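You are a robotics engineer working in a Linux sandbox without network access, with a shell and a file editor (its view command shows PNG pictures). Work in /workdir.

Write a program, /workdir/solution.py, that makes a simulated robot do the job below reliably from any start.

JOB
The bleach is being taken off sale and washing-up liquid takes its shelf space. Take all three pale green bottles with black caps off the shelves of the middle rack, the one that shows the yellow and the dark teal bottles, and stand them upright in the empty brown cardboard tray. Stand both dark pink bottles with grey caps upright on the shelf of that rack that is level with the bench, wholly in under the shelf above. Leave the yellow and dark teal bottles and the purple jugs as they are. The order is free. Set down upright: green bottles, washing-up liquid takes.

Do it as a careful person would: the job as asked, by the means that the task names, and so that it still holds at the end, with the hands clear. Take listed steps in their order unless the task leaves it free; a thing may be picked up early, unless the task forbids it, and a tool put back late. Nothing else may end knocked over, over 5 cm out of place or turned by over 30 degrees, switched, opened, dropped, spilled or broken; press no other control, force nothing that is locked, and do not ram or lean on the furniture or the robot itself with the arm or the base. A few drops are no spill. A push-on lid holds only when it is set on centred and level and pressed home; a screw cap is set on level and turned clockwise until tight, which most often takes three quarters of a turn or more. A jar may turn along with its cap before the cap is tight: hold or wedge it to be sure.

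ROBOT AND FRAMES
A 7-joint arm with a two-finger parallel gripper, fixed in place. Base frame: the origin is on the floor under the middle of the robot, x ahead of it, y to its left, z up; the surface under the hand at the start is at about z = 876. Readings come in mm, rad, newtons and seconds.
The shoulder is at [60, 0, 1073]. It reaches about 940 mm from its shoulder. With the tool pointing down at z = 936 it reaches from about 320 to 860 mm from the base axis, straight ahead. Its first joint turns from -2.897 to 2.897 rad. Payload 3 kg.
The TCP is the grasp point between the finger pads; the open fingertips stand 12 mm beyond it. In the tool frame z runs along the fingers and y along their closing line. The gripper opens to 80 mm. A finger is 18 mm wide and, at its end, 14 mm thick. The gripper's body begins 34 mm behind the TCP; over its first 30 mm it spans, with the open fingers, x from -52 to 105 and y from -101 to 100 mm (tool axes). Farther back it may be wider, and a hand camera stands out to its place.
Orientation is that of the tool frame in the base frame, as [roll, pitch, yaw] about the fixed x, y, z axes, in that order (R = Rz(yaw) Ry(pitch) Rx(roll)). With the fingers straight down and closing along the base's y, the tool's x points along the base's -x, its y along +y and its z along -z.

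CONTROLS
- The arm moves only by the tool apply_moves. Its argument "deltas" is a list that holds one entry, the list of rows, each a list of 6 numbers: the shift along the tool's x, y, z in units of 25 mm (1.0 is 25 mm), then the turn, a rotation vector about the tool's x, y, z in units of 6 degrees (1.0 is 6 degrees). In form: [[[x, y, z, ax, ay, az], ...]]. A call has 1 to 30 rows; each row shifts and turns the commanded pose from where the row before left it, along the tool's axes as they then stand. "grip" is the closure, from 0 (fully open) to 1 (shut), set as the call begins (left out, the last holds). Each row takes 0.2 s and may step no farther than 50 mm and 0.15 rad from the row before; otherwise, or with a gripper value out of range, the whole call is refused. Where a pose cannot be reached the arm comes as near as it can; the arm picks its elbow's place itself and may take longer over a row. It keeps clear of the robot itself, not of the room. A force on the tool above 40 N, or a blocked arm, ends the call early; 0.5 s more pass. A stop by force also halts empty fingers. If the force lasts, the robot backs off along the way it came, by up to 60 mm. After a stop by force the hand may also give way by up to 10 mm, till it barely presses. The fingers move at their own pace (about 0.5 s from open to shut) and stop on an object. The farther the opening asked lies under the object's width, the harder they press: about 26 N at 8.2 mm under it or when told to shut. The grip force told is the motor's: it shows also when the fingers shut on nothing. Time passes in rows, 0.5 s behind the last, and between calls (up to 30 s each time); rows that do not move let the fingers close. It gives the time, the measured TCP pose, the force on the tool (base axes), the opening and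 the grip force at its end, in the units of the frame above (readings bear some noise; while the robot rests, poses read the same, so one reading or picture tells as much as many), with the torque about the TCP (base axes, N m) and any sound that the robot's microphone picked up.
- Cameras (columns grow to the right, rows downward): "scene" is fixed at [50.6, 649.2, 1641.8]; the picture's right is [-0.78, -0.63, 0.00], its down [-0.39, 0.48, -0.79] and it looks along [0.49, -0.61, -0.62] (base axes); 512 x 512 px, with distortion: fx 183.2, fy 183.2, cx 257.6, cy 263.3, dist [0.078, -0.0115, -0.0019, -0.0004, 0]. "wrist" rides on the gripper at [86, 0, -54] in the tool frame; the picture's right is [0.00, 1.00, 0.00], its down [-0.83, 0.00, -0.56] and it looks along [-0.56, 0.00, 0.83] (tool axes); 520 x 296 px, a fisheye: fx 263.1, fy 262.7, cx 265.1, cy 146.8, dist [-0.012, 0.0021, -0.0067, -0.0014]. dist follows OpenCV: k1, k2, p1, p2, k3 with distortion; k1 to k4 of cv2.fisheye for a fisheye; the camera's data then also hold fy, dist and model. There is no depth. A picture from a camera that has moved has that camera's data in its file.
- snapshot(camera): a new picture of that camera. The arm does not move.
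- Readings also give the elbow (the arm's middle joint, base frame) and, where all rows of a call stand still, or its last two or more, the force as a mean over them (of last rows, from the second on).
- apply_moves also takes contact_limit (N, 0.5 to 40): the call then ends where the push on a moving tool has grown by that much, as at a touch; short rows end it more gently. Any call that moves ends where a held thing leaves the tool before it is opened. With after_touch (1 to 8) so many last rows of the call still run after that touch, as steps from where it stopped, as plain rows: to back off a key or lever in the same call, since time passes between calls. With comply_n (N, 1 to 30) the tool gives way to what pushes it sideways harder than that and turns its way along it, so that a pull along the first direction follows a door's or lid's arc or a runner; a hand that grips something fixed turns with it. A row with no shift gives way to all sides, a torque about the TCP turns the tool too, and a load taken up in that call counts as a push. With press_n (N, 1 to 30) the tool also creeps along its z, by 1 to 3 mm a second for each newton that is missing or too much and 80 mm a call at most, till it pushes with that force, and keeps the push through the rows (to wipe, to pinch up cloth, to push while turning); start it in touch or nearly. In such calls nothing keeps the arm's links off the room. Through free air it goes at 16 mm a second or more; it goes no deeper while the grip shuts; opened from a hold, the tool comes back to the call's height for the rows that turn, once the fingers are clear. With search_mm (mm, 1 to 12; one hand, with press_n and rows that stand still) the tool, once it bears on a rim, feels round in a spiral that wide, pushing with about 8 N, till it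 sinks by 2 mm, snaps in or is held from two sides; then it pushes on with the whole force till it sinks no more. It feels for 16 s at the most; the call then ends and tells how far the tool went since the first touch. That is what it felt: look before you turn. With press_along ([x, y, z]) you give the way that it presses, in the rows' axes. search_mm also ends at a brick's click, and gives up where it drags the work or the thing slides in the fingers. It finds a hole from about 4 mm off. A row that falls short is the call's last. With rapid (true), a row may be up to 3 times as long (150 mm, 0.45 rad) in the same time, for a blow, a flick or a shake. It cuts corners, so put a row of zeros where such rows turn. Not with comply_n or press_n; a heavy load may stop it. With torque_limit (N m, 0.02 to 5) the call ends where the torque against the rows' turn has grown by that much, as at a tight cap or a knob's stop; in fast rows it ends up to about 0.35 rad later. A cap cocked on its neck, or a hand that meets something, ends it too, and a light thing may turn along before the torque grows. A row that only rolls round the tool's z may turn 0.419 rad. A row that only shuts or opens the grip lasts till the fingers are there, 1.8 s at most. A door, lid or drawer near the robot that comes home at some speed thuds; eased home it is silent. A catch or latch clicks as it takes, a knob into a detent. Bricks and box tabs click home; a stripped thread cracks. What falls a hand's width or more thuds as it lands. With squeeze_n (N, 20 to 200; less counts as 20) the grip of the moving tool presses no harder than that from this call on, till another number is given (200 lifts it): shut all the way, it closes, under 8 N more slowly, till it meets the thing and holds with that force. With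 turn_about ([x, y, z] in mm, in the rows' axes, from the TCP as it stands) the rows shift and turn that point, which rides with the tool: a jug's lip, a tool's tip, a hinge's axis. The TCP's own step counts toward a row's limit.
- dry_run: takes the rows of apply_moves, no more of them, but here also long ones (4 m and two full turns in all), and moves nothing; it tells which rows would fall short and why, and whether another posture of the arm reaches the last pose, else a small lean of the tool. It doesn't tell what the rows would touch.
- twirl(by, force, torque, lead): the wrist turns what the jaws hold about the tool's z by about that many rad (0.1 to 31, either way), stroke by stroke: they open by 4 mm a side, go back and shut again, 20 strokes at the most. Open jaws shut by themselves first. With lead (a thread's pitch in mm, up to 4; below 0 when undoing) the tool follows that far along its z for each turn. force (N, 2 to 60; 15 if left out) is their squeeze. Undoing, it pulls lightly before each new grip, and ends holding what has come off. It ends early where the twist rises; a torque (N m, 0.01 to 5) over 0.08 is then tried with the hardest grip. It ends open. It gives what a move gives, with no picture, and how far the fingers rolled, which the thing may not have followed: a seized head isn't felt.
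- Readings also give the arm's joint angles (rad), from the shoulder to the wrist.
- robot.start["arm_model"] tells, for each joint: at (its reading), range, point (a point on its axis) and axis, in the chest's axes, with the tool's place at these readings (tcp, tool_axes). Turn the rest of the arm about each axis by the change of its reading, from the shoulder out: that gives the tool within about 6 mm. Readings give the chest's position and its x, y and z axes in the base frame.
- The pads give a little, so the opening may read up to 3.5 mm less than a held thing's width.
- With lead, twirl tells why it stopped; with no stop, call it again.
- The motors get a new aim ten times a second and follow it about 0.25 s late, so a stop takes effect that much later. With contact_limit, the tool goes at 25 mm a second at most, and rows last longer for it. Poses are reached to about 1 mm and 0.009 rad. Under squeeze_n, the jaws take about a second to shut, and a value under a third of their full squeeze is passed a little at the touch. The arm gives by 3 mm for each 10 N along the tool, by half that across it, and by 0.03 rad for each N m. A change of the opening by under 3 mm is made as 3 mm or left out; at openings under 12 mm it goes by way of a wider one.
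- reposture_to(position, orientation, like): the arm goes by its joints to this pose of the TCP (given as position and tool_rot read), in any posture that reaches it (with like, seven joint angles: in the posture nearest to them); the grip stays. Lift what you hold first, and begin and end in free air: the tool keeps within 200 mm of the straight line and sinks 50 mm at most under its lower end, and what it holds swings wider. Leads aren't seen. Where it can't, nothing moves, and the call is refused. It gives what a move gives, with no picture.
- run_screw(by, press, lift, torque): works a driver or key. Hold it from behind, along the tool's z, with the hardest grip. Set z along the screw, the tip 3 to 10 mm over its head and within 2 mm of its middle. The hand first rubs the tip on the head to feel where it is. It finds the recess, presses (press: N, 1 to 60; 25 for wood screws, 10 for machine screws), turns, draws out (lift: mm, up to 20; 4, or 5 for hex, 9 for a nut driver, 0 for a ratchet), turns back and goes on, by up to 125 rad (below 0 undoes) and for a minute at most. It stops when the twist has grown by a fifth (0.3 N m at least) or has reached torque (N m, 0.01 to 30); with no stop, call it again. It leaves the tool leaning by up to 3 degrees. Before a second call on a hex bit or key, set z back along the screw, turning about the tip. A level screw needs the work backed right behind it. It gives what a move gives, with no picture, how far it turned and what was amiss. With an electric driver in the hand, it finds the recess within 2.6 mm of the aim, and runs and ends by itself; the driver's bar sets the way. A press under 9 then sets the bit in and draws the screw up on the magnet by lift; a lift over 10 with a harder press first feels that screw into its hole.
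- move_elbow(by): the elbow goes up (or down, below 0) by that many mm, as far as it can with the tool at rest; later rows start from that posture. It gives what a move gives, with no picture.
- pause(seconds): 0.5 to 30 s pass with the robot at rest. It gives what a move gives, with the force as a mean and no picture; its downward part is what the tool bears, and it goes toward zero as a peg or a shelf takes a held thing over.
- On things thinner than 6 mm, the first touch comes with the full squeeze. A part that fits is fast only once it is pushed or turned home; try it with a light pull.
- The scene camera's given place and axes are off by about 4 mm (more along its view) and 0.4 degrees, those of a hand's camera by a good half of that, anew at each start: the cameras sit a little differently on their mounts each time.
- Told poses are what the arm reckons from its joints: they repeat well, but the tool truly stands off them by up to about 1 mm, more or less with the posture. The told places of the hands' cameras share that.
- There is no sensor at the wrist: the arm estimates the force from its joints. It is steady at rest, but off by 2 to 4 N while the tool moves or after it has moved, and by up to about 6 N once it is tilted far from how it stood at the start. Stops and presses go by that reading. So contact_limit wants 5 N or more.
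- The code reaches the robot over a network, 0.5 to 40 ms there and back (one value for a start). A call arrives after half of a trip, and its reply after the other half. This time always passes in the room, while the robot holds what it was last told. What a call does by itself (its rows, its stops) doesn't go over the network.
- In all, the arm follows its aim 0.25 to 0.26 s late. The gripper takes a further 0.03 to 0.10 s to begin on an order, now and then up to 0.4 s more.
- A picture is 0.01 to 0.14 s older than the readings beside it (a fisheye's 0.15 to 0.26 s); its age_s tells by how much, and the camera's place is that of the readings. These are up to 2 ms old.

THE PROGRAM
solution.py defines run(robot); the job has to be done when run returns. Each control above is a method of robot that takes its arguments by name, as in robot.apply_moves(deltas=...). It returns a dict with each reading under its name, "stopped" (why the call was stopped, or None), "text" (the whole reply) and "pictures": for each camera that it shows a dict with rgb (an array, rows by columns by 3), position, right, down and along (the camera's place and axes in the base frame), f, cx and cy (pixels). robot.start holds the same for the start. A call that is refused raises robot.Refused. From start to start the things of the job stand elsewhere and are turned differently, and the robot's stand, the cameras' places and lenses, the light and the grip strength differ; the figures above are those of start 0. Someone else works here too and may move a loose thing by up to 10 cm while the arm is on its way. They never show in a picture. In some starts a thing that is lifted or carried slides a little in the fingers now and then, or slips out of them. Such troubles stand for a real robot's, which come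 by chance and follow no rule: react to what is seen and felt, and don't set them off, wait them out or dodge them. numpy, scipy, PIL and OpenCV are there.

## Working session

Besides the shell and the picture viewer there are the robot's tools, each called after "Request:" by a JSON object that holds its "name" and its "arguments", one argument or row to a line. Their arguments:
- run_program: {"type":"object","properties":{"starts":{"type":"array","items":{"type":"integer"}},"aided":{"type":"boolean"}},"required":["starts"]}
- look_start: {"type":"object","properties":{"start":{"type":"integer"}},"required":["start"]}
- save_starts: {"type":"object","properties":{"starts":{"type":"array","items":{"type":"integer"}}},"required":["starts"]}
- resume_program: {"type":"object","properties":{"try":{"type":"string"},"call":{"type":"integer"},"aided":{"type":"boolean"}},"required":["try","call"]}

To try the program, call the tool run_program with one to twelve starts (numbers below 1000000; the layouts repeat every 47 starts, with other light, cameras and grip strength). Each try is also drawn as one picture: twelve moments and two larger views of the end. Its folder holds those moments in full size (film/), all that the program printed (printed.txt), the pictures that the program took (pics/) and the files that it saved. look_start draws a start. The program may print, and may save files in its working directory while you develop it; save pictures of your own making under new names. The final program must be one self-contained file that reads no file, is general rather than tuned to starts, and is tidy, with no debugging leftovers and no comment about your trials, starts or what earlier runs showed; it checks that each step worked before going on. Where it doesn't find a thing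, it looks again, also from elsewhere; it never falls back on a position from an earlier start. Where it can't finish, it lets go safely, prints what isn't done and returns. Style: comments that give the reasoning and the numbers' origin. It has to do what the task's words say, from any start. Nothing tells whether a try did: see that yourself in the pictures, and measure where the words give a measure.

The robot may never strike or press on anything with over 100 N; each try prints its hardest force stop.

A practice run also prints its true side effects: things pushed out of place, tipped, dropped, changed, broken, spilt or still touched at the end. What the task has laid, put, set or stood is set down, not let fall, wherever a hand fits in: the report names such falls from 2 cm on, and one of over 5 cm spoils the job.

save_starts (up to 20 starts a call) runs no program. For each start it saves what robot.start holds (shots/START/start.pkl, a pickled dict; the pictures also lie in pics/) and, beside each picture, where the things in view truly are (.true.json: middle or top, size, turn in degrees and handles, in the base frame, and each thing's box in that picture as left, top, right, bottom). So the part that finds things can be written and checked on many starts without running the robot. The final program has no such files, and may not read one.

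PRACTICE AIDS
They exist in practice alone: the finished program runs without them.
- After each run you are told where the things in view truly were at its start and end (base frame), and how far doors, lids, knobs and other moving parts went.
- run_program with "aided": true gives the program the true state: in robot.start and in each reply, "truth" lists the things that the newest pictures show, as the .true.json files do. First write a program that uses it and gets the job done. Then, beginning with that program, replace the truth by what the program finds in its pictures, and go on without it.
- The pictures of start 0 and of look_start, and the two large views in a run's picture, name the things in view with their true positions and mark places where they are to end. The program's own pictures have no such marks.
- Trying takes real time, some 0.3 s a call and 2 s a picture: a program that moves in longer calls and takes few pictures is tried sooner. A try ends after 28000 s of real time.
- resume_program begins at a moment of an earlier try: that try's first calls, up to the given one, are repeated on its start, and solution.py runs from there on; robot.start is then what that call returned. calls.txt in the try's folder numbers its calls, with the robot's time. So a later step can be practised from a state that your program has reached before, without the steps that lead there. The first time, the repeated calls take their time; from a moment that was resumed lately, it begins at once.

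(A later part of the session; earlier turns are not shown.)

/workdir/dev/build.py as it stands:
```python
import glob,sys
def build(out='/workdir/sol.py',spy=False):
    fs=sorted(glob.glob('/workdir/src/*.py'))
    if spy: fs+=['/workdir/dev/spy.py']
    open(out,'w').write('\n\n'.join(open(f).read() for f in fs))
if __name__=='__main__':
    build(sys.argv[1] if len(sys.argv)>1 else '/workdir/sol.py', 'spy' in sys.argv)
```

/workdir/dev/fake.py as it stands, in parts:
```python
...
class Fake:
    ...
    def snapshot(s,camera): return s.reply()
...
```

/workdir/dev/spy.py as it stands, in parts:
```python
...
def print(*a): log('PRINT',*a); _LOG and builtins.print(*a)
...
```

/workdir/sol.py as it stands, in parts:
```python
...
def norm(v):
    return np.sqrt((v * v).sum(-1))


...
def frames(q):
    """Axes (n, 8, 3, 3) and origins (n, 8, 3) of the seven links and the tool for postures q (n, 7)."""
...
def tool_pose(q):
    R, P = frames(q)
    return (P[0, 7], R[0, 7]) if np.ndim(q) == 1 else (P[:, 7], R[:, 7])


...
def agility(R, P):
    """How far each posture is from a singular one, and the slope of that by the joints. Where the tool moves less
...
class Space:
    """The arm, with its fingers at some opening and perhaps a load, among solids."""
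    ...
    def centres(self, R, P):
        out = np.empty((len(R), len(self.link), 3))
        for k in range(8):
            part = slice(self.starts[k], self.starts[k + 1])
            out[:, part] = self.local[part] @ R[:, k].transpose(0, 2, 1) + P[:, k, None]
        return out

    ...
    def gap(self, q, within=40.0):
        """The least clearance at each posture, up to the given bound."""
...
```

```bash
cd /workdir && cat src/c_plan.py src/d3_eyes.py; cat dev/spy.py
```

```text
# ------------------------------------------------------------------ planning
RNG = np.random.default_rng(0)
Q_WEIGHT = np.array([1.0, 1.0, 0.8, 0.8, 0.45, 0.45, 0.3])  # by how far each joint swings the arm
PLAIN = np.array([0, 0, 0.03, 0, 0.01, 0, 0])  # a slight liking for an untwisted upper arm and forearm
SOFT = 11.0  # mm; the cost of nearness falls by a factor e over this


def nearness(space, q, R, P, margin=-np.inf):
    """Cost of each posture for being near things (steeply so within margin) or joint ends: value, slope and
    curvature (Gauss-Newton)."""
    n, d, slope = space.contacts(R, P, 4 * SOFT)
    steep = np.exp(-np.maximum(d, -5) / SOFT)
    r = steep * (1 + np.maximum(-5 - d, 0) / SOFT) - np.exp(-4) + 0.5 * np.maximum(margin - d, 0)
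    dr = -(steep / SOFT + 0.5 * (d < margin))[:, None] * slope
    over = 5 * (q - np.clip(q, Q_MIN + Q_SPARE + 0.17, Q_MAX - Q_SPARE - 0.17))
    cost, g, H = (over ** 2).sum(1), 5 * over, 25.0 * (over != 0)[:, None] * np.eye(7)
    np.add.at(cost, n, r * r)
    np.add.at(g, n, r[:, None] * dr)
    np.add.at(H, n, dr[:, :, None] * dr[:, None])
    return cost, g, H


def stepped(q, step, limit):
    """The postures after a step that is scaled down to this many rad in any joint."""
    step = step * limit / np.maximum(limit, np.abs(step).max(1, keepdims=True))
    return np.clip(q + step, Q_MIN + Q_SPARE, Q_MAX - Q_SPARE)


def settle(space, q, miss, swing=0.0):
    """A step towards no miss and more room, and the cost and the miss before it. miss(R, P) gives the miss (mm) and
    its slope by the joints; swing is the dislike of swinging the elbow."""
    R, P = frames(q)
    error, slope = miss(R, P)
    cost, g, H = nearness(space, q, R, P)
    if swing:
        way = self_motion(jacobian(R, P))
        H += swing * way[:, :, None] * way[:, None]
    St = slope.transpose(0, 2, 1)
    step = -np.linalg.solve(H + St @ slope + 1.5 * np.eye(7), (g + PLAIN * q)[..., None] + St @ error[..., None])
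    return step[..., 0], cost + (PLAIN * q * q).sum(1), norm(error)


def roomiest(space, points, miss, tries, keep):
    """For each aim, which lies at one of these points, the roomiest few postures for which miss(aim, R, P) vanishes.
    Returns them with their clearance and the number of their aim."""
    aim = np.repeat(np.arange(len(points)), tries)
    q = RNG.uniform(Q_MIN, Q_MAX, (len(aim), 7))
    q[:, 0] = np.arctan2(points[aim, 1], points[aim, 0] - SHOULDER[0]) + RNG.uniform(-1.3, 1.3, len(aim))
    q[:, 1], q[:, 3] = RNG.uniform(-1.0, 1.5, len(aim)), RNG.uniform(0.6, 2.6, len(aim))
    for _ in range(25):
        error, slope = miss(aim, *frames(q))
        q = stepped(q, least_step(slope, -error, 10.0), 0.5)
    q, aim = q[norm(error) < 60], aim[norm(error) < 60]
    # From there each posture slides to where it has the most room. Those that have become alike or stay stuck in
    # something are dropped on the way.
    for turn in range(29):
        if len(q) == 0:
            return q, np.zeros(0), aim
        step, cost, error = settle(space, q, functools.partial(miss, aim))
        if turn < 28:
            q = stepped(q, step, 0.3 if turn < 16 else 0.1 if turn < 24 else 0.01)
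        if turn in (3, 9, 28):
            most = {3: tries // 3, 9: max(keep, tries // 6), 28: keep}[turn]
            chosen = [[] for _ in points]
            for i in np.argsort(cost + 0.2 * error ** 2):
                own = chosen[aim[i]]
                if len(own) < most and (turn < 28 or error[i] < 1.0) and (
                        not own or norm((q[own] - q[i]) * Q_WEIGHT).min() > 0.3):
                    own.append(i)
            chosen = np.array(sum(chosen, []), int)
            q, aim = q[chosen], aim[chosen]
    return q, space.gap(q), aim


def postures_at(space, points, axes, any_yaw=True, tries=60, keep=6):
    """The roomiest postures with the TCP at these points and these tool axes, which may turn about the vertical."""
    points, axes = np.broadcast_arrays(np.reshape(points, (-1, 3, 1)), np.reshape(axes, (-1, 3, 3)))

    def miss(aim, R, P):
        off = R[:, 7] @ axes[aim].transpose(0, 2, 1)
        turn = np.cross(UP, off[..., 2])
        turn[:, 2] = np.arctan2(off[:, 1, 0] - off[:, 0, 1], off[:, 0, 0] + off[:, 1, 1]) * (not any_yaw)
        turn[:, 2] += off[:, 2, 2] < 0  # or a tool that is upside down would pass for level
        slope = jacobian(R, P)
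        slope[:, 5] *= not any_yaw
        return np.concatenate([P[:, 7] - points[aim, :, 0], LEVER * turn], 1), slope

    return roomiest(space, points[..., 0], miss, tries, keep)


STEP = 0.022  # weighted rad between a path's postures: 15 mm or so at the hand


def respace(path, step=STEP):
    along = np.concatenate([[0], np.cumsum(norm(np.diff(path, axis=0) * Q_WEIGHT) + 1e-9)])
    at = np.linspace(0, along[-1], max(4, int(along[-1] / step) + 2))
    return np.stack([np.interp(at, along, column) for column in path.T], 1)


def slide(space, q, targets, twists, margin, steps=12):
    """Branches from the postures q. Each heads for its target or, where it has a twist, shifts and turns the tool
    by it, and slides along whatever is in its way. Returns their postures and how many of each are free."""
    trail, count, alive = [], np.zeros(len(q), int), np.ones(len(q), bool)
    by_tool = norm(twists) > 0
    stiff = np.diag(Q_WEIGHT ** 2)
    for turn in range(steps + 1):
        R, P = frames(q)
        J = jacobian(R, P)
        n, d, slope = space.contacts(R, P, margin + 25)
        if turn:
            alive[n[d < margin]] = False
            alive &= norm((q - last) * Q_WEIGHT) > 0.1 * STEP
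            count += alive
            trail.append(q)
        if turn == steps or not alive.any():
            break
        want = np.where(by_tool[:, None], least_step(J, twists, 20.0), targets - q)
        want *= np.minimum(1, 1.4 * STEP / (norm(want * Q_WEIGHT) + 1e-9))[:, None]
        H, g = np.tile(stiff, (len(q), 1, 1)), want @ stiff
        if space.up is not None:
            lean, tip = np.cross(R[:, 7] @ space.up, UP)[:, :2], J[:, 3:5] / LEVER
            H, g = H + 300 * tip.transpose(0, 2, 1) @ tip, g + 300 * (lean[:, None] @ tip)[:, 0]
        step, held, stuck = want, np.zeros(len(n), bool), np.zeros(q.shape, bool)
        for _ in range(3):
            new = ~held & (d + (slope * step[n]).sum(1) < margin + 2)
            np.add.at(H, n[new], 1e-3 * slope[new, :, None] * slope[new, None])
            np.add.at(g, n[new], 1e-3 * slope[new] * np.minimum(margin + 2.5 - d[new, None], 3))
            held |= new
            stuck |= np.where(step < 0, q + step < Q_MIN + Q_SPARE, q + step > Q_MAX - Q_SPARE)
            step = np.linalg.solve(H + 1e3 * stuck[:, None] * np.eye(7), g[..., None])[..., 0]
        step *= np.minimum(1, 1.5 * STEP / (norm(step * Q_WEIGHT) + 1e-9))[:, None]
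        last, q = q, np.clip(q + step, Q_MIN + Q_SPARE - 0.04, Q_MAX - Q_SPARE + 0.04)
    return np.stack(trail, 1), count


def search(space, starts, goals, margin, rounds):
    """A rough free path from one of the starts to one of the goals: two random trees that grow towards each
    other, a batch of branches at a time."""
    nodes = [starts, goals]
    ways = [[q[None] for q in ends] for ends in nodes]  # the path from its root to each node
    places = [tool_pose(ends)[0] for ends in nodes]

    def nearest(side, q):
        a, b = nodes[side] * Q_WEIGHT, q * Q_WEIGHT
        square = (a * a).sum(1) - 2 * b @ a.T + (b * b).sum(1)[:, None]
        return square.argmin(1), square.min(1)

    for turn in range(rounds):
        side = turn % 2
        own, other = nodes[side], nodes[1 - side]
        # Some branches head for the other tree, some for anywhere ...
        lures = np.unique(np.r_[RNG.integers(len(other), size=30), np.arange(len(other))[-20:]])
        lures = lures[np.argsort(nearest(side, other[lures])[1])]
        lures = np.r_[lures[:3], RNG.choice(lures, 4)]
        anywhere = np.vstack([RNG.uniform(Q_MIN, Q_MAX, (3, 7)), RNG.choice(other, 4) + RNG.normal(0, 0.6, (4, 7))])
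        targets = np.vstack([other[lures], anywhere])
        # ... and some shift and turn the hand from the tree's lonely ends, which is what gets out of narrows.
        picks = RNG.integers(len(own), size=40)
        picks = picks[np.argsort((norm(places[side][picks, None] - places[side]) < 60).sum(1))[:10]]
        twists = np.vstack([np.zeros((len(targets), 6)), RNG.normal(0, 1, (10, 6)) * [70, 70, 25, 10, 10, 35]])
        roots = np.r_[nearest(side, targets)[0], picks]
        trails, count = slide(space, own[roots], np.vstack([targets, own[picks]]), twists, margin)
        for k in np.flatnonzero(count):
            way = np.vstack([ways[side][roots[k]], trails[k, :count[k]]])
            if k < len(lures) and norm((way[-1] - targets[k]) * Q_WEIGHT) < 0.6 * STEP:
                path = np.vstack([way, ways[1 - side][lures[k]][::-1]])
                return path[::-1] if side else path
            ways[side].append(way)
        nodes[side] = np.array([way[-1] for way in ways[side]])
        places[side] = tool_pose(nodes[side])[0]
    return None


def polish(space, path, margin, rounds=36):
    """Shorten the path and move it away from things. Where it is narrow it is also freed of elbow swings, which
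    rows cannot command."""
    for turn in range(rounds):
        if turn % 9 == 0:
            path = respace(path)
        n = len(path)
        R, P = frames(path)
        J = jacobian(R, P)
        _, g, H = nearness(space, path, R, P, margin)
        g, H = 10 * STEP * g, 10 * STEP * H
        if space.up is not None:
            lean, slope = -np.cross(R[:, 7] @ space.up, UP)[:, :2], J[:, 3:5] / LEVER
            g += 3000 * (lean[:, None] @ slope)[:, 0]
            H += 3000 * slope.transpose(0, 2, 1) @ slope
        if turn % 3 == 0:
            narrow = ndimage.maximum_filter1d(np.clip((32 - space.gap(path)) / 14, 0, 1), 7)
        swing = self_motion(J[1:] + J[:-1])
        link = (np.diag(Q_WEIGHT ** 2 + 0.1)
                + (1.5 + 25 * narrow[1:, None, None]) * swing[:, :, None] * swing[:, None]) / STEP
        pull = (link @ np.diff(path, axis=0)[..., None])[..., 0]
        g[1:] += pull
        g[:-1] -= pull
        H[1:] += link
        H[:-1] += link
        H += 0.25 * np.eye(7)
        H[[0, -1]] += 1e9 * np.eye(7)
        band = np.zeros((27, 7 * n))
        for i in range(7):
            for j in range(7):
                band[13 + i - j, j::7] = H[:, i, j]
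                band[6 + i - j, 7 + j::7] = band[20 + i - j, j:-7:7] = -link[:, i, j]
        step = -solve_banded((13, 13), band, g.ravel()).reshape(n, 7)
        limit = 0.08 if turn < rounds - 6 else 0.015
        step *= min(0.8, limit / (norm(step * Q_WEIGHT).max() + 1e-9))
        path = path + step
    return path


def least_gap(space, path):
    """The clearance along a path; below zero if it runs into a joint's end."""
    spare = np.minimum(path - Q_MIN, Q_MAX - path)
    if (spare < np.minimum(Q_SPARE - 0.05, spare[[0, -1]].min(0) - 0.01)).any():
        return -99.0
    return space.gap(respace(path, STEP / 3)).min()


def way_out(space, q):
    """A short path from posture q to where it has some room, for when something has turned out to be very near."""
    path = [q]
    while len(path) < 12 and space.gap(path[-1])[0] < 3:
        _, g, H = nearness(space, path[-1][None], *frames(path[-1]), 6)
        step = -np.linalg.solve(H[0] + 100 * np.diag(Q_WEIGHT ** 2), g[0])
        path.append(space.level(path[-1][None] + step * min(1, 0.3 * STEP / norm(step * Q_WEIGHT + 1e-9)))[0][0])


def find_path(space, starts, goals, rounds=150, wanted=8.0):
    """A smooth path with the wanted clearance if there is one, else with half of it; else None. Its ends may have
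    less, but it gets no closer than they are."""
    starts, goals = np.atleast_2d(starts), np.atleast_2d(goals)
    if len(starts) == 0 or len(goals) == 0:
        return None
    if len(starts) == len(goals) == 1 and norm((starts - goals) * Q_WEIGHT) < STEP:
        return np.vstack([starts, goals])
    tight = min(space.gap(starts).max(), space.gap(goals).max()) - 1
    if tight < -3:
        return None
    for margin in (wanted, wanted / 2):
        margin = min(margin, tight)
        rough = search(space, starts[space.gap(starts) > margin], goals[space.gap(goals) > margin], margin, rounds)
        if rough is not None:
            path = polish(space, rough, margin)
            if least_gap(space, path) > margin - 1.5:
                return path
    return None


# A push is made with a corner of one open finger's tip, which is 18 by 14 mm across.
TIP_MIDDLE, TIP_HALF = np.array([0, 47.0, 3.0]), np.array([9.0, 7.0, 9.0])
PUSH_HEIGHT = 50.0  # one and a half radii: low enough for a bottle to slide and not tip
# How far the bottle has gone at each posture of a stroke. It drifts off the finger, so a stroke cannot be long.
STAGES = np.array([-15, -5, 5, 15, 25, 35, 45, 55, 65, 75.0])


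def push_strokes(solids, foot, way):
    """Strokes that push a bottle from foot along way, with the hand turned however it has the most room: their postures
    (stroke, stage) and their least clearance up to each stage."""
    def stage(k):
        # The bottle counts as thinner, most where the finger is meant to touch it.
        at, point = foot + max(STAGES[k], 0) * way, foot + PUSH_HEIGHT * UP + (STAGES[k] - 35) * way
        parts = [solid(at, 0, r, r, r, at[2] + low, at[2] + high)
                 for low, high, r in ((0, 85, 20), (85, 165, 31), (165, 216, 20))]

        def miss(finger, R, P):
            own = TIP_MIDDLE * np.where(finger[:, None], [1, -1, 1], 1) + TIP_HALF * np.tanh(way @ R[:, 7] / 0.15)
            corner, J = R[:, 7] @ own[..., None], jacobian(R, P)
            return P[:, 7] + corner[..., 0] - point, J[:, :3] + np.cross(J[:, 3:], corner, axis=1) / LEVER

        return Space(solids + parts, 80), np.array([point, point]), miss

    q, gap, finger = roomiest(*stage(4), 120, 4)
    q, finger = q[gap > 3], finger[gap > 3]
    strokes, gaps = np.repeat(q[:, None], len(STAGES), 1), np.zeros((len(q), len(STAGES)))
    for k in (4, 3, 2, 1, 0, 5, 6, 7, 8, 9) * (len(q) > 0):  # from the middle out, each from its neighbour
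        (space, _, miss), q = stage(k), strokes[:, k + np.sign(4 - k)]
        for limit in (0.04, 0.04, 0.02, 0.01, 0.005, 0):
            step, _, error = settle(space, q, functools.partial(miss, finger), 100)
            q = stepped(q, step, limit + 1e-9)
        strokes[:, k], gaps[:, k] = q, np.where(error < 1.5, space.gap(q), -99)
    return strokes, np.minimum.accumulate(gaps, 1)
# In one picture: the pixels that a thing must cover to be judged, and how much better (as a share of them) and how
# far away (mm) another place can seem through shade, gloss and the camera's own error.
# They are for a bottle in either camera, and for the tray and the other goods in the scene camera.
NOISE = {"wrist": (2000, 0.22, 12), "scene": (100, 0.35, 25), "tray": (500, 0.1, 12), "goods": (250, 0.35, 25)}


class Eyes:
    """Takes the pictures and keeps the scene true to them."""

    def __init__(self, robot, arm, scene):
        self.robot, self.arm, self.scene = robot, arm, scene
        self.mounts = {"wrist": np.zeros((2, 3)), "scene": np.zeros((2, 3))}  # each camera's shift and turn
        self.colours = {}  # each camera's cast and usual brightness
        self.pictures = [self.develop(robot.start, "wrist")]
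        self.doubts, self.sure = [], False  # sure: nothing has cast doubt on the last survey

    def develop(self, reply, camera):
        space = Space([], self.arm.width, self.arm.holding if camera == "scene" else None)
        centres, radii = space.centres(*frames(self.arm.q))[0], space.ball[:, 0] + norm(space.ball[:, 1:])
        in_view = (camera == "scene") | (space.link < 4) | (space.link == 7) & (space.local[:, 2] > -30)
        picture = Picture(reply["pictures"][camera], zip(centres[in_view], radii[in_view]))
        picture.remount(*self.mounts[camera])
        if camera in self.colours:
            cast, usual = self.colours[camera]
            picture.classify(cast, min(usual, np.nanmedian(picture.clear_light)))  # under a shelf all is darker
        return picture

    def snap(self, camera):
        if camera == "wrist":
            self.arm.rest()  # its picture is up to 0.26 s older than the place that is told with it
        return self.develop(self.robot.snapshot(camera=camera), camera)

    def look(self):
        self.pictures.append(self.snap("wrist"))

    def remount(self, shift, turn):
        self.mounts["wrist"] += [shift, turn]
        for picture in self.pictures:
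            picture.remount(shift, turn)

    def balance(self, camera, pictures):
        """Most of the room is grey, so the median tint is the camera's cast."""
        self.colours[camera] = (np.median([np.median(p.tint[::4, ::4], (0, 1)) for p in pictures], 0),
                                np.median([np.median(p.light) for p in pictures]))
        for picture in pictures:
            picture.classify(*self.colours[camera])

    def find_rack(self):
        self.remount(mount_error(self.pictures) - self.mounts["wrist"][0], np.zeros(3))
        self.scene.rack = fit_rack(self.pictures)
        return self.scene.rack is not None

    def take_stock(self, kinds):
        """Find all things of these kinds afresh in the pictures that are kept."""
        scene, pictures = self.scene, self.pictures
        scene.rack, turn = refine_rack(pictures, scene.rack)
        self.remount(np.zeros(3), turn)
        self.balance("wrist", pictures)
        scene.cards = find_cards(scene, pictures)
        find_things(scene, pictures, kinds)
        scene.clutter = find_clutter(scene, pictures)

    def align_on_tray(self):
        """Make the scene camera, whose told place is 10 mm or so off, agree with the wrist camera about the tray."""
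        picture = self.snap("scene")
        self.balance("scene", [picture])
        for tray in self.scene.of_kind("tray"):
            pose, pixels, _ = Evidence(self.scene, [picture], "tray", tray).fit(tray.pose, tray.z)
            if pixels > 500 and norm(pose[:2] - tray.xy) < 25:
                self.mounts["scene"][0] += picture.axes[:, :2] @ (tray.xy - pose[:2])

    def look_for(self, evidence, thing):
        """Give the thing the place within 120 mm of its old one that fits well, if there is one."""
        poses = thing.pose + (np.indices((13, 13, 1)).reshape(3, -1).T - [6, 6, 0]) * 20
        pose, _, share = evidence.fit(poses[evidence.score(poses, thing.z, 13.0).argmax()], thing.z)
        if share > 0.6:
            if thing.kind != "tray":  # one picture can err, so the old place is kept out of till the next survey
                self.scene.clutter += thing.solids()
            thing.xy, thing.yaw = pose[:2], pose[2]

    def watched(self, camera):
        """The bottles that are still to go. The scene camera also has a clear view of the tray and of the front row
        of goods, which the arm passes closely."""
        scene = self.scene
        return scene.pending() + [thing for thing in scene.things if camera == "scene"
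                                  and thing.kind not in GRIP_HEIGHT and scene.rack.to_own(thing.xy)[0] < 150]

    def check(self, camera, things=None, held=None):
        """Whether a fresh picture agrees about these things, or about all that the camera watches. What it shows
        elsewhere is given that place, as well as one picture tells it. A doubt that a survey has dispelled is not
        raised again."""
        picture, agreed = self.snap(camera), True
        for thing in things or self.watched(camera):
            if thing is held or any(camera == by and norm(thing.xy - xy) < 8 for by, xy in self.doubts):
                continue
            least, gain, way = NOISE[camera] if thing.kind in GRIP_HEIGHT else NOISE.get(thing.kind, NOISE["goods"])
            evidence = Evidence(self.scene, [picture], thing.kind, thing, held)
            if np.sum(evidence.weigh(thing.pose[None], thing.z, 8.0)) < least:
                continue
            pose, _, share = evidence.fit(thing.pose, thing.z)
            pro, con = evidence.weigh(np.array([thing.pose, pose]), thing.z, 2.5)
            if share < 0.3 or (np.diff(pro - con)[0] > gain * (pro + con)[0]
                               and norm((pose - thing.pose) * [1, 1, 100 * (thing.kind == "tray")]) > way):
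                self.doubts.append((camera, thing.xy))
                self.look_for(evidence, thing)
                agreed = self.sure = False
        return agreed
# development only: log what happens
import pickle,builtins,os,time
_TR=_LOG and open('trace.txt','a')
np.set_printoptions(suppress=True,linewidth=200)
_S={'t':0,'n':0,'truth':{},'job':None}
def log(*a): builtins.print('%6.1f'%_S['t'],*[np.round(x,1) if isinstance(x,(np.ndarray,float,np.floating)) else x for x in a],file=_LOG,flush=True)
def print(*a): log('PRINT',*a); _LOG and builtins.print(*a)
NAMES={'bleach bottle':'green','washing-up liquid bottle':'pink','tray':'tray'}
def own(p):
    r=_S['job'].scene.rack if _S['job'] else None
    return r.to_own(p).round() if r else np.round(p)
def wrap(cls,name,before=None,after=None):
    f=getattr(cls,name)
    def g(*a,**k):
        if before: before(*a,**k)
        t=time.process_time()
        try: out=f(*a,**k)
        except Trouble as e:
            if not getattr(e,'said',0): e.said=1; log('RAISED',name,type(e).__name__,e,'at',own(_S['job'].arm.p),_S['job'].arm.p[2],'F',_S['job'].arm.force)
            raise
        _S['dt']=time.process_time()-t
        if after: after(out,*a,**k)
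        return out
    setattr(cls,name,functools.wraps(f)(g))
def _read(out,self,r):
    _S['t']=r.get('clock',0); self.force=np.array(r['wrist_force'])
    if r.get('stopped') and 'by as much as was asked' not in r['stopped']: log('stopped',r['stopped'],'F',self.force,'z',self.p[2])
    if 'sound' in r.get('text','') or r.get('sound'): log('SOUND',r.get('sound'),r.get('text','')[-200:])
    if self.holding and abs(self.width-_S.get('w',0))>.8: log('   width',self.width,'F',self.force,'at',own(self.p),self.p[2])
    _S['w']=self.width
    _LOG and builtins.print(_S['t'],*self.q,*self.p,*self.force,self.width,int(bool(self.holding)),*r['chest position'][:2],file=_TR,flush=True)
    if norm(np.array(r['chest position'][:2]))>2: log('   SWAY',r['chest position'],self.q.round(2).tolist())
    for t in r.get('truth',[]):
        if t['name'] in ('bleach bottle','washing-up liquid bottle') and self.width<40 and norm(np.array(t['centre'])-self.p+100*UP)<70:
            rel=np.array(t['centre'])-self.p
            if _S.get('rel') is None: _S['rel']=rel
            if abs(rel-_S['rel'])[2]>2.5 or t['tilt']>_S.get('tilt',0)+3: log('   SLID',(rel-_S['rel']).round(),'tilt',t['tilt'],'w',self.width,'at',own(self.p),self.p[2]); _S['rel']=rel
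            _S['tilt']=t['tilt']
    if self.width>40: _S['rel']=None
wrap(Arm,'read',after=_read)
def _dev(out,self,reply,camera):
    _S['n']+=1; _S['last']=reply.get('truth',[])
    for t in _S['last']:
        if t['name'] in NAMES: _S['truth'][(NAMES[t['name']],*np.round((t.get('centre') or t['top'])))]=t
    sc=self.scene
    if _LOG: pickle.dump(dict(tag=_S.get('tag','look'),pictures={camera:reply['pictures'][camera]},truth=reply.get('truth',[]),q=self.arm.q,w=self.arm.width,t=_S['t'],load=self.arm.holding,
        mount=self.mounts[camera].copy(),colours=self.colours.get(camera),rack=sc.rack and (sc.rack.xy,sc.rack.yaw),cards=sc.cards,things=[(x.kind,x.xy,x.z,x.yaw) for x in sc.things]),open('v%03d.pkl'%_S['n'],'wb'))
wrap(Eyes,'develop',after=_dev)
def err(x):
    T=[(norm(np.array(k[1:3])-x.xy),k) for k in _S['truth'] if k[0]==x.kind and abs(k[3]-x.z-50)<100]
    return 'err %.1f'%min(T)[0] if T else ''
def _stock(out,self,kinds):
    sc=self.scene
    log('stock',len(self.pictures),'pics up to',_S['n'],'cpu',_S['dt'],'robot',own(np.zeros(2)),'yaw',np.degrees(sc.rack.yaw),'goods',len(sc.things)-len(sc.of_kind(*WANTED)),'cards',[tuple(int(y) for y in c) for c in sc.cards],'clutter',[(*own(np.array(c[:2])).tolist(),int(c[7]-876)) for c in sc.clutter[:-2]],'MISSING' if sc.missing() else '',sc.missing() or '')
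    if len(kinds)>3: log('    ',*[f'{x.kind} {own(x.xy)}{"U" if x.z>1000 else ""} {err(x)};' for x in sc.of_kind(*WANTED)])
wrap(Eyes,'take_stock',after=_stock)
wrap(Job,'__init__',after=lambda o,self,r:_S.update(job=self))
wrap(Job,'survey',before=lambda s:_S.update(tag='look',truth={}))
def _choose(m,self):
    if m and m.func.__name__=='push': m=m.args; log('PUSH',own(m[0].xy),'to',own(m[0].xy+m[3][:2]*STAGES[len(m[2])-1]),'gap',least_gap(Space(self.scene.solids(m[0]),80),m[2]),'up',tool_pose(m[2][4])[1][2].round(2).tolist(),'yaw',np.degrees(np.arctan2(*tool_pose(m[2][0])[1][1::-1,2])-self.scene.rack.yaw),'len',len(m[1]),'cpu',_S['dt'])
    elif m: m=m.args; log('MOVE',m[0].kind,own(m[0].xy),m[0].z,'->',own(m[2]),'up',tool_pose(m[3][0])[1][2].round(2).tolist(),'len',len(m[1]),len(m[3]),'cpu',_S['dt'])
    else: log('no move; pending',[(t.kind,own(t.xy).tolist()) for t in self.scene.pending()],'cpu',_S['dt'])
wrap(Job,'choose',after=_choose)
def _chk(o,self,cam,things=None,held=None):
    if not o: log('DOUBT',cam,_S['n'],'held' if held else '','tcp',own(self.arm.p),self.arm.p[2],'about',own(self.doubts[-1][1]),'now',[(t.kind,own(t.xy).tolist(),err(t)) for t in self.scene.things if norm(t.xy-_S['xy'][t])>.1])
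wrap(Eyes,'check',before=lambda s,cam,things=None,held=None:_S.update(tag='tray' if held else 'put' if things else 'check',xy={t:t.xy.copy() for t in s.scene.things}),after=_chk)
wrap(Job,'way_to',after=lambda o,s,t,sp:log('way_to',len(sp),o and own(o[0]),'cpu',_S['dt']))
wrap(Job,'lower',after=lambda o,s,t,z:log('   put',t.kind,own(s.arm.p),'tcp above nominal',s.arm.p[2]-z-GRIP_HEIGHT[t.kind],'' if s.eyes.sure else 'UNSURE'))
wrap(Job,'take',after=lambda o,s,t:_S.get('last') and (_S.update(tag='hang'),s.eyes.snap('wrist')))
for _n in('follow','rest'): wrap(Arm,_n)
for _n in('reach','take','carry','travel','push'): wrap(Job,_n)
```

```bash
cd /workdir && cp solution.py dev/solution_v3_clean.py && cat > solution.py <<'EOF'
import numpy as np
def run(robot):
    s = robot.start
    for k in s:
        if k not in ("pictures", "arm_model"):
            print(k, s[k])
    r = robot.snapshot(camera="scene")
    r = robot.snapshot(camera="wrist")
    print(r["text"])
EOF
```

```text
(no output)
```

Request:
{"name": "resume_program", "arguments": {
  "try": "runs/040_start347177",
  "call": 147
}}

```text
start 347177: the program ran to its end; ended at 250 s after 2 calls; force stops 0; side effects: none; picture: runs/041_start347177/film.png
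truly, at the start (base frame, mm): bleach bottle middle [818.0, -151.0, 976.0], turned 132.0 degrees; tray top [300.0, 262.0, 880.0], turned 63.0 degrees; bleach bottle middle [798.0, 137.0, 976.0], turned 48.0 degrees; bleach bottle middle [748.0, 124.0, 1350.0], turned 70.0 degrees; washing-up liquid bottle middle [293.0, -430.0, 982.0], turned -13.0 degrees; centre rack third shelf top [759.0, 215.0, 876.0], turned -90.0 degrees; washing-up liquid bottle middle [437.0, 686.0, 982.0], turned 5.0 degrees; price card middle [566.0, 431.0, 1583.0], turned -90.0 degrees; bathroom cleaner cap middle [631.0, 316.0, 1475.0], turned -88.0 degrees; bathroom cleaner bottle middle [631.0, 316.0, 1363.0], turned -88.0 degrees
truly, at the end (base frame, mm): tray top [300.0, 262.0, 880.0], turned 62.0 degrees; bleach bottle middle [384.0, 330.0, 980.0], turned -5.0 degrees; bleach bottle middle [219.0, 183.0, 980.0], turned -118.0 degrees; washing-up liquid bottle middle [293.0, -430.0, 982.0], turned -13.0 degrees; centre rack third shelf top [759.0, 215.0, 876.0], turned -90.0 degrees; washing-up liquid bottle middle [437.0, 686.0, 982.0], turned 5.0 degrees; bleach cap middle [219.0, 183.0, 1076.0], turned -118.0 degrees; bleach cap middle [384.0, 330.0, 1076.0], turned -5.0 degrees; bleach tray middle [300.0, 262.0, 906.0], turned 62.0 degrees
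truly, parts that move: spray bottle trigger turns from 0 (shut) to 20 (open) degrees: -0 at the start, -0 to -0 on the way, -0 at the end
stopped None
text clock: 249.6
position: [240.0, 194.7, 1123.6]
tool_rot: [-2.817, 1.352, 0.522]
wrist_force: [-0.6, 5.8, 3.2]
moment: [0.15, -0.21, 0.12]
grip_width: 61.8
grip_force: 0.0
joint angles: [1.168, -0.11, -0.654, 2.26, 0.4, 2.262, -2.812]
elbow: [117.9, 7.9, 1393.9]
joints allow a turn about the tool's z of: [4.887, -2.094]
chest position: [-0.2, 0.1, 1073.0]
chest axes: [[1.0, 0.0, 0.0001], [0.0, 1.0, 0.0], [-0.0001, 0.0, 1.0]]
clock 249.6
position [240.0, 194.7, 1123.6]
tool_rot [-2.817, 1.352, 0.522]
wrist_force [-0.6, 5.8, 3.2]
moment [0.15, -0.21, 0.12]
grip_width 61.8
grip_force 0.0
joint angles [1.168, -0.11, -0.654, 2.26, 0.4, 2.262, -2.812]
elbow [117.9, 7.9, 1393.9]
joints allow a turn about the tool's z of [4.887, -2.094]
chest position [-0.2, 0.1, 1073.0]
chest axes [[1.0, 0.0, 0.0001], [0.0, 1.0, 0.0], [-0.0001, 0.0, 1.0]]
taken
```

```bash
cd /workdir && export OMP_NUM_THREADS=1 && cp dev/solution_v3_clean.py solution.py && python3 dev/build.py sol.py && cat > /tmp/t1.py <<'EOF'
import sys; sys.path.insert(0,'/workdir')
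from sol import *
np.set_printoptions(suppress=True,linewidth=200,precision=3)
q=np.array([1.168, -0.11, -0.654, 2.26, 0.4, 2.262, -2.812])
p,R=tool_pose(q); print(p,R)
sp=Space([],62)
print(sp.gap(q),agility(*frames(q))[0])
R,P=frames(q); C=sp.centres(R,P)
own=norm(C[:,sp.pair_a]-C[:,sp.pair_b])-sp.pair_size
print(own.min())
EOF
python3 /tmp/t1.py; ls runs/040_start347177/pics | tail -12; tail -5 runs/040_start347177/calls.txt; awk '{print $4}' runs/040_start347177/calls.txt | sed -n '146,$p' | sort | uniq -c
```

```text
[ 239.645  195.004 1123.758] [[ 0.186  0.203 -0.961]
 [ 0.108 -0.977 -0.185]
 [-0.977 -0.069 -0.204]]
[40.] [98.576]
112.30753588968597
143_wrist.json
143_wrist.png
146_wrist.json
146_wrist.png
153_scene.json
153_scene.png
158_scene.json
158_scene.png
160_scene.json
160_scene.png
167_wrist.json
167_wrist.png
403 554.1 s apply_moves
404 555.3 s apply_moves
405 556.5 s apply_moves
406 557.6 s apply_moves
407 558.8 s apply_moves
    262 apply_moves
```

```bash
cd /workdir && python3 dev/build.py solution.py spy
```

```text
(no output)
```

Request:
{"name": "run_program", "arguments": {
  "starts": [347177]
}}

```text
start 347177: the program ran to its end; ended at 575 s after 344 calls; force stops 0; side effects: none; picture: runs/042_start347177/film.png
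truly, at the start (base frame, mm): bleach bottle middle [818.0, -151.0, 976.0], turned 132.0 degrees; tray top [300.0, 262.0, 880.0], turned 63.0 degrees; bleach bottle middle [798.0, 137.0, 976.0], turned 48.0 degrees; bleach bottle middle [748.0, 124.0, 1350.0], turned 70.0 degrees; washing-up liquid bottle middle [293.0, -430.0, 982.0], turned -13.0 degrees; centre rack third shelf top [759.0, 215.0, 876.0], turned -90.0 degrees; washing-up liquid bottle middle [437.0, 686.0, 982.0], turned 5.0 degrees; price card middle [566.0, 431.0, 1583.0], turned -90.0 degrees; bathroom cleaner cap middle [631.0, 316.0, 1475.0], turned -88.0 degrees; bathroom cleaner bottle middle [631.0, 316.0, 1363.0], turned -88.0 degrees
truly, at the end (base frame, mm): bleach bottle middle [342.0, 238.0, 980.0], turned -120.0 degrees; tray top [300.0, 262.0, 880.0], turned 62.0 degrees; bleach bottle middle [388.0, 326.0, 980.0], turned -5.0 degrees; bleach bottle middle [219.0, 197.0, 980.0], turned -172.0 degrees; washing-up liquid bottle middle [655.0, -84.0, 983.0], turned 19.0 degrees; centre rack third shelf top [759.0, 215.0, 876.0], turned -90.0 degrees; washing-up liquid bottle middle [645.0, 214.0, 982.0], turned -92.0 degrees; price card middle [566.0, -102.0, 1583.0], turned -90.0 degrees; floor cleaner cap middle [628.0, -128.0, 1489.0], turned -98.0 degrees; floor cleaner jug middle [627.0, -133.0, 1371.0], turned -98.0 degrees; lavender washing powder box middle [603.0, -150.0, 1713.0], turned -90.0 degrees; lemon washing powder box middle [601.0, 10.0, 1713.0], turned -89.0 degrees; price card middle [566.0, -205.0, 1215.0], turned -90.0 degrees; lemon washing powder box middle [603.0, 164.0, 1713.0], turned -90.0 degrees; floor cleaner cap middle [835.0, -130.0, 1489.0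], turned -94.0 degrees; floor cleaner jug middle [835.0, -135.0, 1371.0], turned -94.0 degrees
truly, parts that move: spray bottle trigger turns from 0 (shut) to 20 (open) degrees: -0 at the start, -0 to -0 on the way, -0 at the end
Done: all five bottles are seen in their places.
```

```bash
cd /workdir && cp dev/solution_v3_clean.py solution.py; cat runs/040_start347177/pics/167_wrist.json; echo; cat runs/042_start347177/log.txt | cut -c1-260; ls runs/042_start347177 | head -5; sed -n 1,206p src/d1_picture.py
```

```text
{"position": [280.2, 208.7, 1004.6], "right": [0.245, -0.9695, 0.0005], "down": [0.3975, 0.1009, 0.9121], "along": [-0.8843, -0.2233, 0.4102], "f": 263.1, "cx": 265.1, "cy": 146.8, "fy": 262.7, "dist": [-0.012, 0.0021, -0.0067, -0.0014], "model": "fisheye", "age_s": 0.213}
  38.8 stock 8 pics up to 8 cpu 3.5 robot [-564. -220.] yaw -0.3 goods 0 cards [(-481, -367, 1250), (315, 429, 1250), (-481, 61, 1613), (139, 269, 1613)] clutter [(-82.0, -230.0, 60)]  
  81.8 stock 15 pics up to 15 cpu 16.6 robot [-565. -219.] yaw -0.2 goods 14 cards [(-481, -367, 1250), (315, 429, 1250), (-477, -259, 1613), (159, 273, 1613)] clutter [(-82.0, -230.0, 50)]  
  81.8      pink [-135.  469.] ; pink [-275. -645.] ; green [231. -80.] ; green [ 253. -368.] ; green [182. -92.]U ; tray [-266.   42.] ;
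  99.5 MOVE green [231. -80.] 876.0 -> [-181.  108.] up [-1.0, -0.0, -0.07] len 139 60 cpu 5.6
 162.7    put green [-180.  108.] tcp above nominal -0.6 
 167.2 MOVE green [182. -92.] 1250.0 -> [-351.  -24.] up [-0.98, -0.0, -0.17] len 199 83 cpu 4.0
 249.1    put green [-350.  -24.] tcp above nominal 0.9 
 253.6 MOVE green [ 253. -368.] 876.0 -> [-224.   21.] up [-1.0, -0.0, -0.07] len 166 92 cpu 6.8
 340.6    put green [-224.   21.] tcp above nominal -0.3 
 345.1 MOVE pink [-135.  469.] 876.0 -> [85.  0.] up [-0.93, -0.0, -0.37] len 136 125 cpu 5.1
 414.6    put pink [83. -1.] tcp above nominal 0.3 
 419.1 MOVE pink [-275. -645.] 876.0 -> [  85. -300.] up [-1.0, 0.0, -0.07] len 102 56 cpu 3.5
 474.4    put pink [  85. -300.] tcp above nominal -0.3 
 478.9 no move; pending [] cpu 0.0
 521.6 stock 4 pics up to 89 cpu 1.7 robot [-568. -218.] yaw -0.2 goods 0 cards [(-477, -367, 1250), (315, 429, 1250), (-477, -259, 1613), (159, 273, 1613)] clutter [(-82.0, -230.0, 60)]  
 562.7 stock 11 pics up to 96 cpu 11.2 robot [-566. -215.] yaw -0.0 goods 13 cards [(-477, -367, 1250), (319, 429, 1250), (-457, -259, 1613), (159, 273, 1613)] clutter [(-82.0, -225.0, 50)]  
 562.7      pink [  82. -298.] ; pink [75. -2.] ; green [-178.  114.] ; green [-225.   24.] ; green [-350.  -18.] ; tray [-269.   43.] ;
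 575.2 no move; pending [] cpu 0.0
 575.2 PRINT Done: all five bottles are seen in their places.
calls.txt
film
film.png
log.txt
pics
# ------------------------------------------------------------------ pictures
# Colours as (warm, green) = ((R - B) / 2, G - (R + B) / 2) of the channels' logarithms, which shade does not
# change; the room's grey is (0, 0). Then their spread, how much darker than usual they can be (the pale bottles'
# mirror images in the shelves are darker), and whose they are. Bodies come first, then labels.
COLOURS = [
    (0.00, 0.17, 0.03, -0.8, "green"), (0.27, -0.46, 0.07, -1.6, "pink"), (0.32, 0.04, 0.035, -1.6, "tray"),
    (-0.03, -0.12, 0.03, -0.05, "purple"), (0.13, 0.07, 0.025, -0.05, "purple"),
    (0.85, 0.42, 0.14, -1.6, "yellow"), (0.36, 0.39, 0.07, -1.6, "yellow"),
    (-0.52, 0.44, 0.10, -1.6, "teal"), (-0.30, 0.30, 0.05, -1.6, "teal"), (0.03, 0.29, 0.03, -1.6, "teal"),
    (0.02, 0.00, 0.035, -9, "grey"), (-0.10, 0.00, 0.035, -9, "grey"), (-0.07, 0.07, 0.03, -9, "grey"),
    (-0.16, 0.13, 0.035, -9, "grey"),
]
FAR = 9999.0


class Picture:
    def __init__(self, data, balls):
        """balls: centres and radii of the robot's parts, which hide what lies behind them."""
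        self.lens, self.position = data, np.array(data["position"])
        self.axes = np.array([data["right"], data["down"], data["along"]])
        self.fisheye = data["model"] == "fisheye"
        logs = np.log(cv2.GaussianBlur(data["rgb"].astype(np.float32), (0, 0), 0.8) + 4)
        r, g, b = logs.transpose(2, 0, 1)
        self.light, self.tint = logs.mean(2), np.dstack([(r - b) / 2, g - (r + b) / 2])
        self.rays = self.pixel_rays()
        self.open = self.rays @ self.axes[2] > (np.cos(1.06) if self.fisheye else 0)  # the fisheye's corners are black
        for centre, radius in balls:
            self.open &= ~self.cone(centre, radius + 4)
        self.shares, self.depths = {}, {}
        self.clear_light = np.where(self.full_size(self.open), self.light, np.nan)

    def pixel_rays(self):
        """The directions of every second pixel of every second row."""
        c = self.lens
        K = np.array([[c["f"], 0, c["cx"]], [0, c["fy"], c["cy"]], [0, 0, 1]])
        grid = np.stack(np.meshgrid(*(np.arange(0.5, n, 2) for n in self.light.shape[::-1])), -1)
        flat = (cv2.fisheye if self.fisheye else cv2).undistortPoints(grid.reshape(-1, 1, 2), K, np.array(c["dist"]))
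        rays = np.c_[flat[:, 0], np.ones(len(flat))] @ self.axes
        return np.float32(rays / norm(rays)[:, None]).reshape(*grid.shape[:2], 3)

    def remount(self, shift, turn):
        """Correct the camera's place and axes by a shift and a turn, both in its own axes. The turn is about the
        fingertips, 100 mm ahead, so that it leaves them where they were seen."""
        turn = Rot.from_rotvec(turn @ self.axes).as_matrix().T
        self.position = self.position + shift @ self.axes + 100 * (self.axes[2] - self.axes[2] @ turn)
        self.axes, self.rays, self.depths = self.axes @ turn, self.rays @ np.float32(turn), {}

    def cone(self, centre, radius):
        to = np.float32(centre - self.position)
        return self.rays @ to > (np.sqrt(to @ to - radius ** 2) if norm(to) > radius else -FAR)

    def full_size(self, layer):
        return cv2.resize(np.float32(layer), self.light.shape[::-1], interpolation=cv2.INTER_NEAREST)

    def pixels(self, points):
        """Column and row of points in the room; outside the picture for those behind the camera."""
        c, k = self.lens, np.float32(self.lens["dist"])
        x, y, z = np.moveaxis(np.float32(points - self.position) @ np.float32(self.axes.T), -1, 0)
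        r = np.sqrt(x * x + y * y) + 1e-6
        angle = np.minimum(np.arctan2(r, z), 1.4 if self.fisheye else 1.15)
        if self.fisheye:
            t = angle ** 2
            scale = angle * (1 + t * (k[0] + t * (k[1] + t * (k[2] + t * k[3])))) / r
            x, y = x * scale, y * scale
        else:
            x, y = x * np.tan(angle) / r, y * np.tan(angle) / r
            t = x * x + y * y
            scale = 1 + t * (k[0] + t * (k[1] + t * k[4])) + 2 * (k[2] * y + k[3] * x)
            x, y = x * scale + k[3] * t, y * scale + k[2] * t
        return x * np.float32(c["f"]) + np.float32(c["cx"]), y * np.float32(c["fy"]) + np.float32(c["cy"])

    def sample(self, layer, points):
        """The layer's values at these points of the room (n, m, 3); zero outside the picture."""
        return cv2.remap(layer, *self.pixels(points), cv2.INTER_LINEAR)

    def classify(self, cast, usual):
        """Each pixel's share in each kind, given the camera's colour cast and usual brightness. Gloss pales a colour,
        so its spread is wider towards grey; grain makes the colour of dark pixels less sure."""
        warm, green = np.moveaxis(self.tint - np.float32(cast), -1, 0)
        grain = 0.25 * np.exp(-2 * self.light)
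        odds = {}
        for a, b, spread, darkest, kind in COLOURS:
            size = float(np.hypot(a, b))
            across, along = spread ** 2 + grain, spread ** 2 + grain + (0.2 * size) ** 2
            off = ((warm * b - green * a) / size) ** 2 / across + ((warm * a + green * b) / size - size) ** 2 / along
            odds[kind] = odds.get(kind, 0) + np.exp(-off / 2) / np.sqrt(across * along) * (self.light > usual + darkest)
        total = sum(odds.values()) + 1.0
        self.shares = {kind: np.float16(value / total) for kind, value in odds.items()}

    def depth(self, solids):
        """How far each ray runs before it meets one of the solids, each taken as an eight-sided prism."""
        depth = np.full(self.open.shape, FAR, np.float32)
        for one in solids:
            if one not in self.depths:
                x, y, yaw, hx, hy, r, foot, top = one
                middle, turns = np.array([x, y, (foot + top) / 2]), np.arange(4) * np.pi / 4
                some = np.flatnonzero(self.cone(middle, norm(np.array([hx, hy, (top - foot) / 2]))))
                sides = np.vstack([np.c_[unit(yaw + turns).T, np.zeros(4)], UP])
                half = np.r_[np.abs(unit(turns)).T @ [hx - r, hy - r] + r, (top - foot) / 2][:, None]
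                rate = np.float32(sides) @ self.rays.reshape(-1, 3)[some].T + 1e-9
                at, span = np.float32(sides @ (middle - self.position))[:, None] / rate, np.float32(half) / np.abs(rate)
                enter = (at - span).max(0)
                hit = (enter > 0) & (enter < (at + span).min(0))
                self.depths[one] = np.int32(some[hit]), enter[hit]
            some, enter = self.depths[one]
            depth.flat[some] = np.minimum(depth.flat[some], enter)
        return depth


def climb(score, start, steps, rounds):
    """The best place near start, and its score: a grid round the best so far, which shrinks once its middle wins."""
    grid = np.indices([3] * len(steps)).reshape(len(steps), -1).T - 1.0
    best, steps = np.array(start, float), np.array(steps, float)
    for _ in range(8 * rounds):
        values = score(best + grid * steps)
        if values.max() > values[len(grid) // 2]:
            best = best + grid[values.argmax()] * steps
            continue
        steps, rounds = steps / 2, rounds - 1
        if rounds == 0:
            break
    return best, values.max()


def peaks(score, size):
    """The indices of a map's local maxima, best first."""
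    found = np.argwhere(score == ndimage.maximum_filter(score, size))
    return [tuple(i) for i in found[np.argsort(-score[tuple(found.T)])]]


def beside_edges(edges, span, count):
    """Points along straight edges (one end, other end, way to the brighter side): first all those on the brighter
    side, then their partners."""
    first, last, across = np.array(edges, float).transpose(1, 0, 2)
    along = first[:, None] + np.linspace(0, 1, count)[:, None] * (last - first)[:, None]
    return np.stack([along + span * across[:, None], along - span * across[:, None]]).reshape(1, -1, 3)


def step_score(picture, layer, points):
    light = picture.sample(layer, points).reshape(len(points), 2, -1)
    return np.tanh(np.where(light.min(1) > 1, light[:, 0] - light[:, 1], 0) / 0.3).sum(1)


# The wrist camera's right, down and along in the tool's axes, and the edges between the open fingers' light metal
# and dark pads, on the side that faces it.
CAMERA_AXES = np.array([[0, 1, 0], [-0.8262, 0, -0.5634], [-0.5634, 0, 0.8262]])
FINGER_EDGES = [edge for s in (-1, 1) for edge in (((9, s * 51, 8.3), (9, s * 49.1, -3.8), (0, s, 0)),
                                                   ((9, s * 47.9, -6.3), (9, s * 39.6, -14.2), (0, s * 0.7, -0.7)))]


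def mount_error(pictures):
    """Where the wrist camera truly sits, against its told place and in its own axes, from where it sees the fingers."""
    view, light = pictures[0], np.mean([picture.light for picture in pictures], 0)
    own = (beside_edges(FINGER_EDGES, 0.6, 16) - CAMERA_AT) @ CAMERA_AXES.T

    def score(errors):
        return step_score(view, 1 + light / 3, view.position + (own - errors[:, None]) @ view.axes)

    errors = np.indices((17, 17, 7)).reshape(3, -1).T * [0.8, 0.8, 2] - [6.4, 6.4, 6]
    return climb(score, errors[score(errors).argmax()], [0.4, 0.4, 1], 3)[0]


# Straight edges of the rack and its bench in the rack's axes. The decks' lips are lighter than the shade under
# them, the floor and the wall than the steel, and where two racks' posts meet there is a dark seam.
BENCH_FRONT, BENCH_END = -397.0, -781.0
LEVEL_EDGES = [((0, -400, z), (0, 400, z), (0, 0, way)) for z, way in ((1218, 1), (1251, -1), (1582, 1))] + [
    ((u, -v, BENCH), (u, v, BENCH), (way, 0, 0))
    for u, v, way in ((BENCH_FRONT, 750, -1), (BENCH_FRONT, 400, -1), (2, 480, -1), (377, 480, 1))]
CROSS_EDGES = [((0, side * v, BENCH + 20), (0, side * v, 1330), (0, side * way, 0)) for side in (-1, 1)
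               for v, way in ((496, 1), (535, -1), (541, 1))] + [
    ((BENCH_FRONT, BENCH_END, BENCH), (0, BENCH_END, BENCH), (0, -1, 0))]


def fit_rack(pictures):
    """The rack's front that lays its edges best on the pictures' edges, or None if none fits well. Poses are the
    rack's yaw and the base's u and v; the level edges give the first two, whatever the third."""
    def score(poses, edges=LEVEL_EDGES + CROSS_EDGES, span=3, count=40):
        own = beside_edges(edges, span, count)
        u, v = own[..., 0] - poses[:, 1:2], own[..., 1] - poses[:, 2:3]
        c, s = np.cos(poses[:, :1]), np.sin(poses[:, :1])
        points = np.stack([c * u - s * v, s * u + c * v, own[..., 2] + 0 * u], -1)
        return sum(step_score(picture, picture.clear_light, points) for picture in pictures)

    grid = np.stack(np.meshgrid(np.radians(np.arange(-90, 90, 0.75)), np.arange(-900, -430, 5), 0), -1)[:, :, 0]
    rough = np.array([score(row, LEVEL_EDGES, 7, 24) for row in grid])
    fits = []
    for peak in peaks(rough, 3)[:30]:
        pose = climb(lambda p: score(np.c_[p, 0 * p[:, 0]], LEVEL_EDGES, 4), grid[peak][:2], [0.007, 3], 2)[0]
        poses = np.array([[*pose, v] for v in np.arange(-BAY, BAY, 3)])
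        fits.append(climb(score, poses[score(poses, CROSS_EDGES, 3, 16).argmax()], [0.005, 3, 3], 2))
    (yaw, u, v), best = max(fits, key=lambda fit: fit[1])
    return Plan2D(Plan2D((0, 0), yaw).to_base([-u, -v]), yaw) if best > 200 else None


def refine_rack(pictures, rack):
    """The rack's front again, together with the camera's small turn on its mount. Turns count as mm at 500 mm."""
    own = beside_edges(LEVEL_EDGES + CROSS_EDGES, 2.5, 80)[0]

    def misfit(x):
        points = Plan2D(rack.xy + x[:2], rack.yaw + x[2] / 500).point(*own.T)
        turned = [points - np.cross(x[3:] @ p.axes / 500, points - p.position - 100 * p.axes[2]) for p in pictures]
        return x[3:] @ x[3:] / 2 - sum(step_score(p, p.clear_light, at[None])[0] for p, at in zip(pictures, turned))

    x = minimize(misfit, np.zeros(6), method="Nelder-Mead",
                 options={"initial_simplex": 2 * np.eye(7, 6, -1), "xatol": 0.1, "fatol": 0.5}).x
    return Plan2D(rack.xy + x[:2], rack.yaw + x[2] / 500), x[3:] / 500
```

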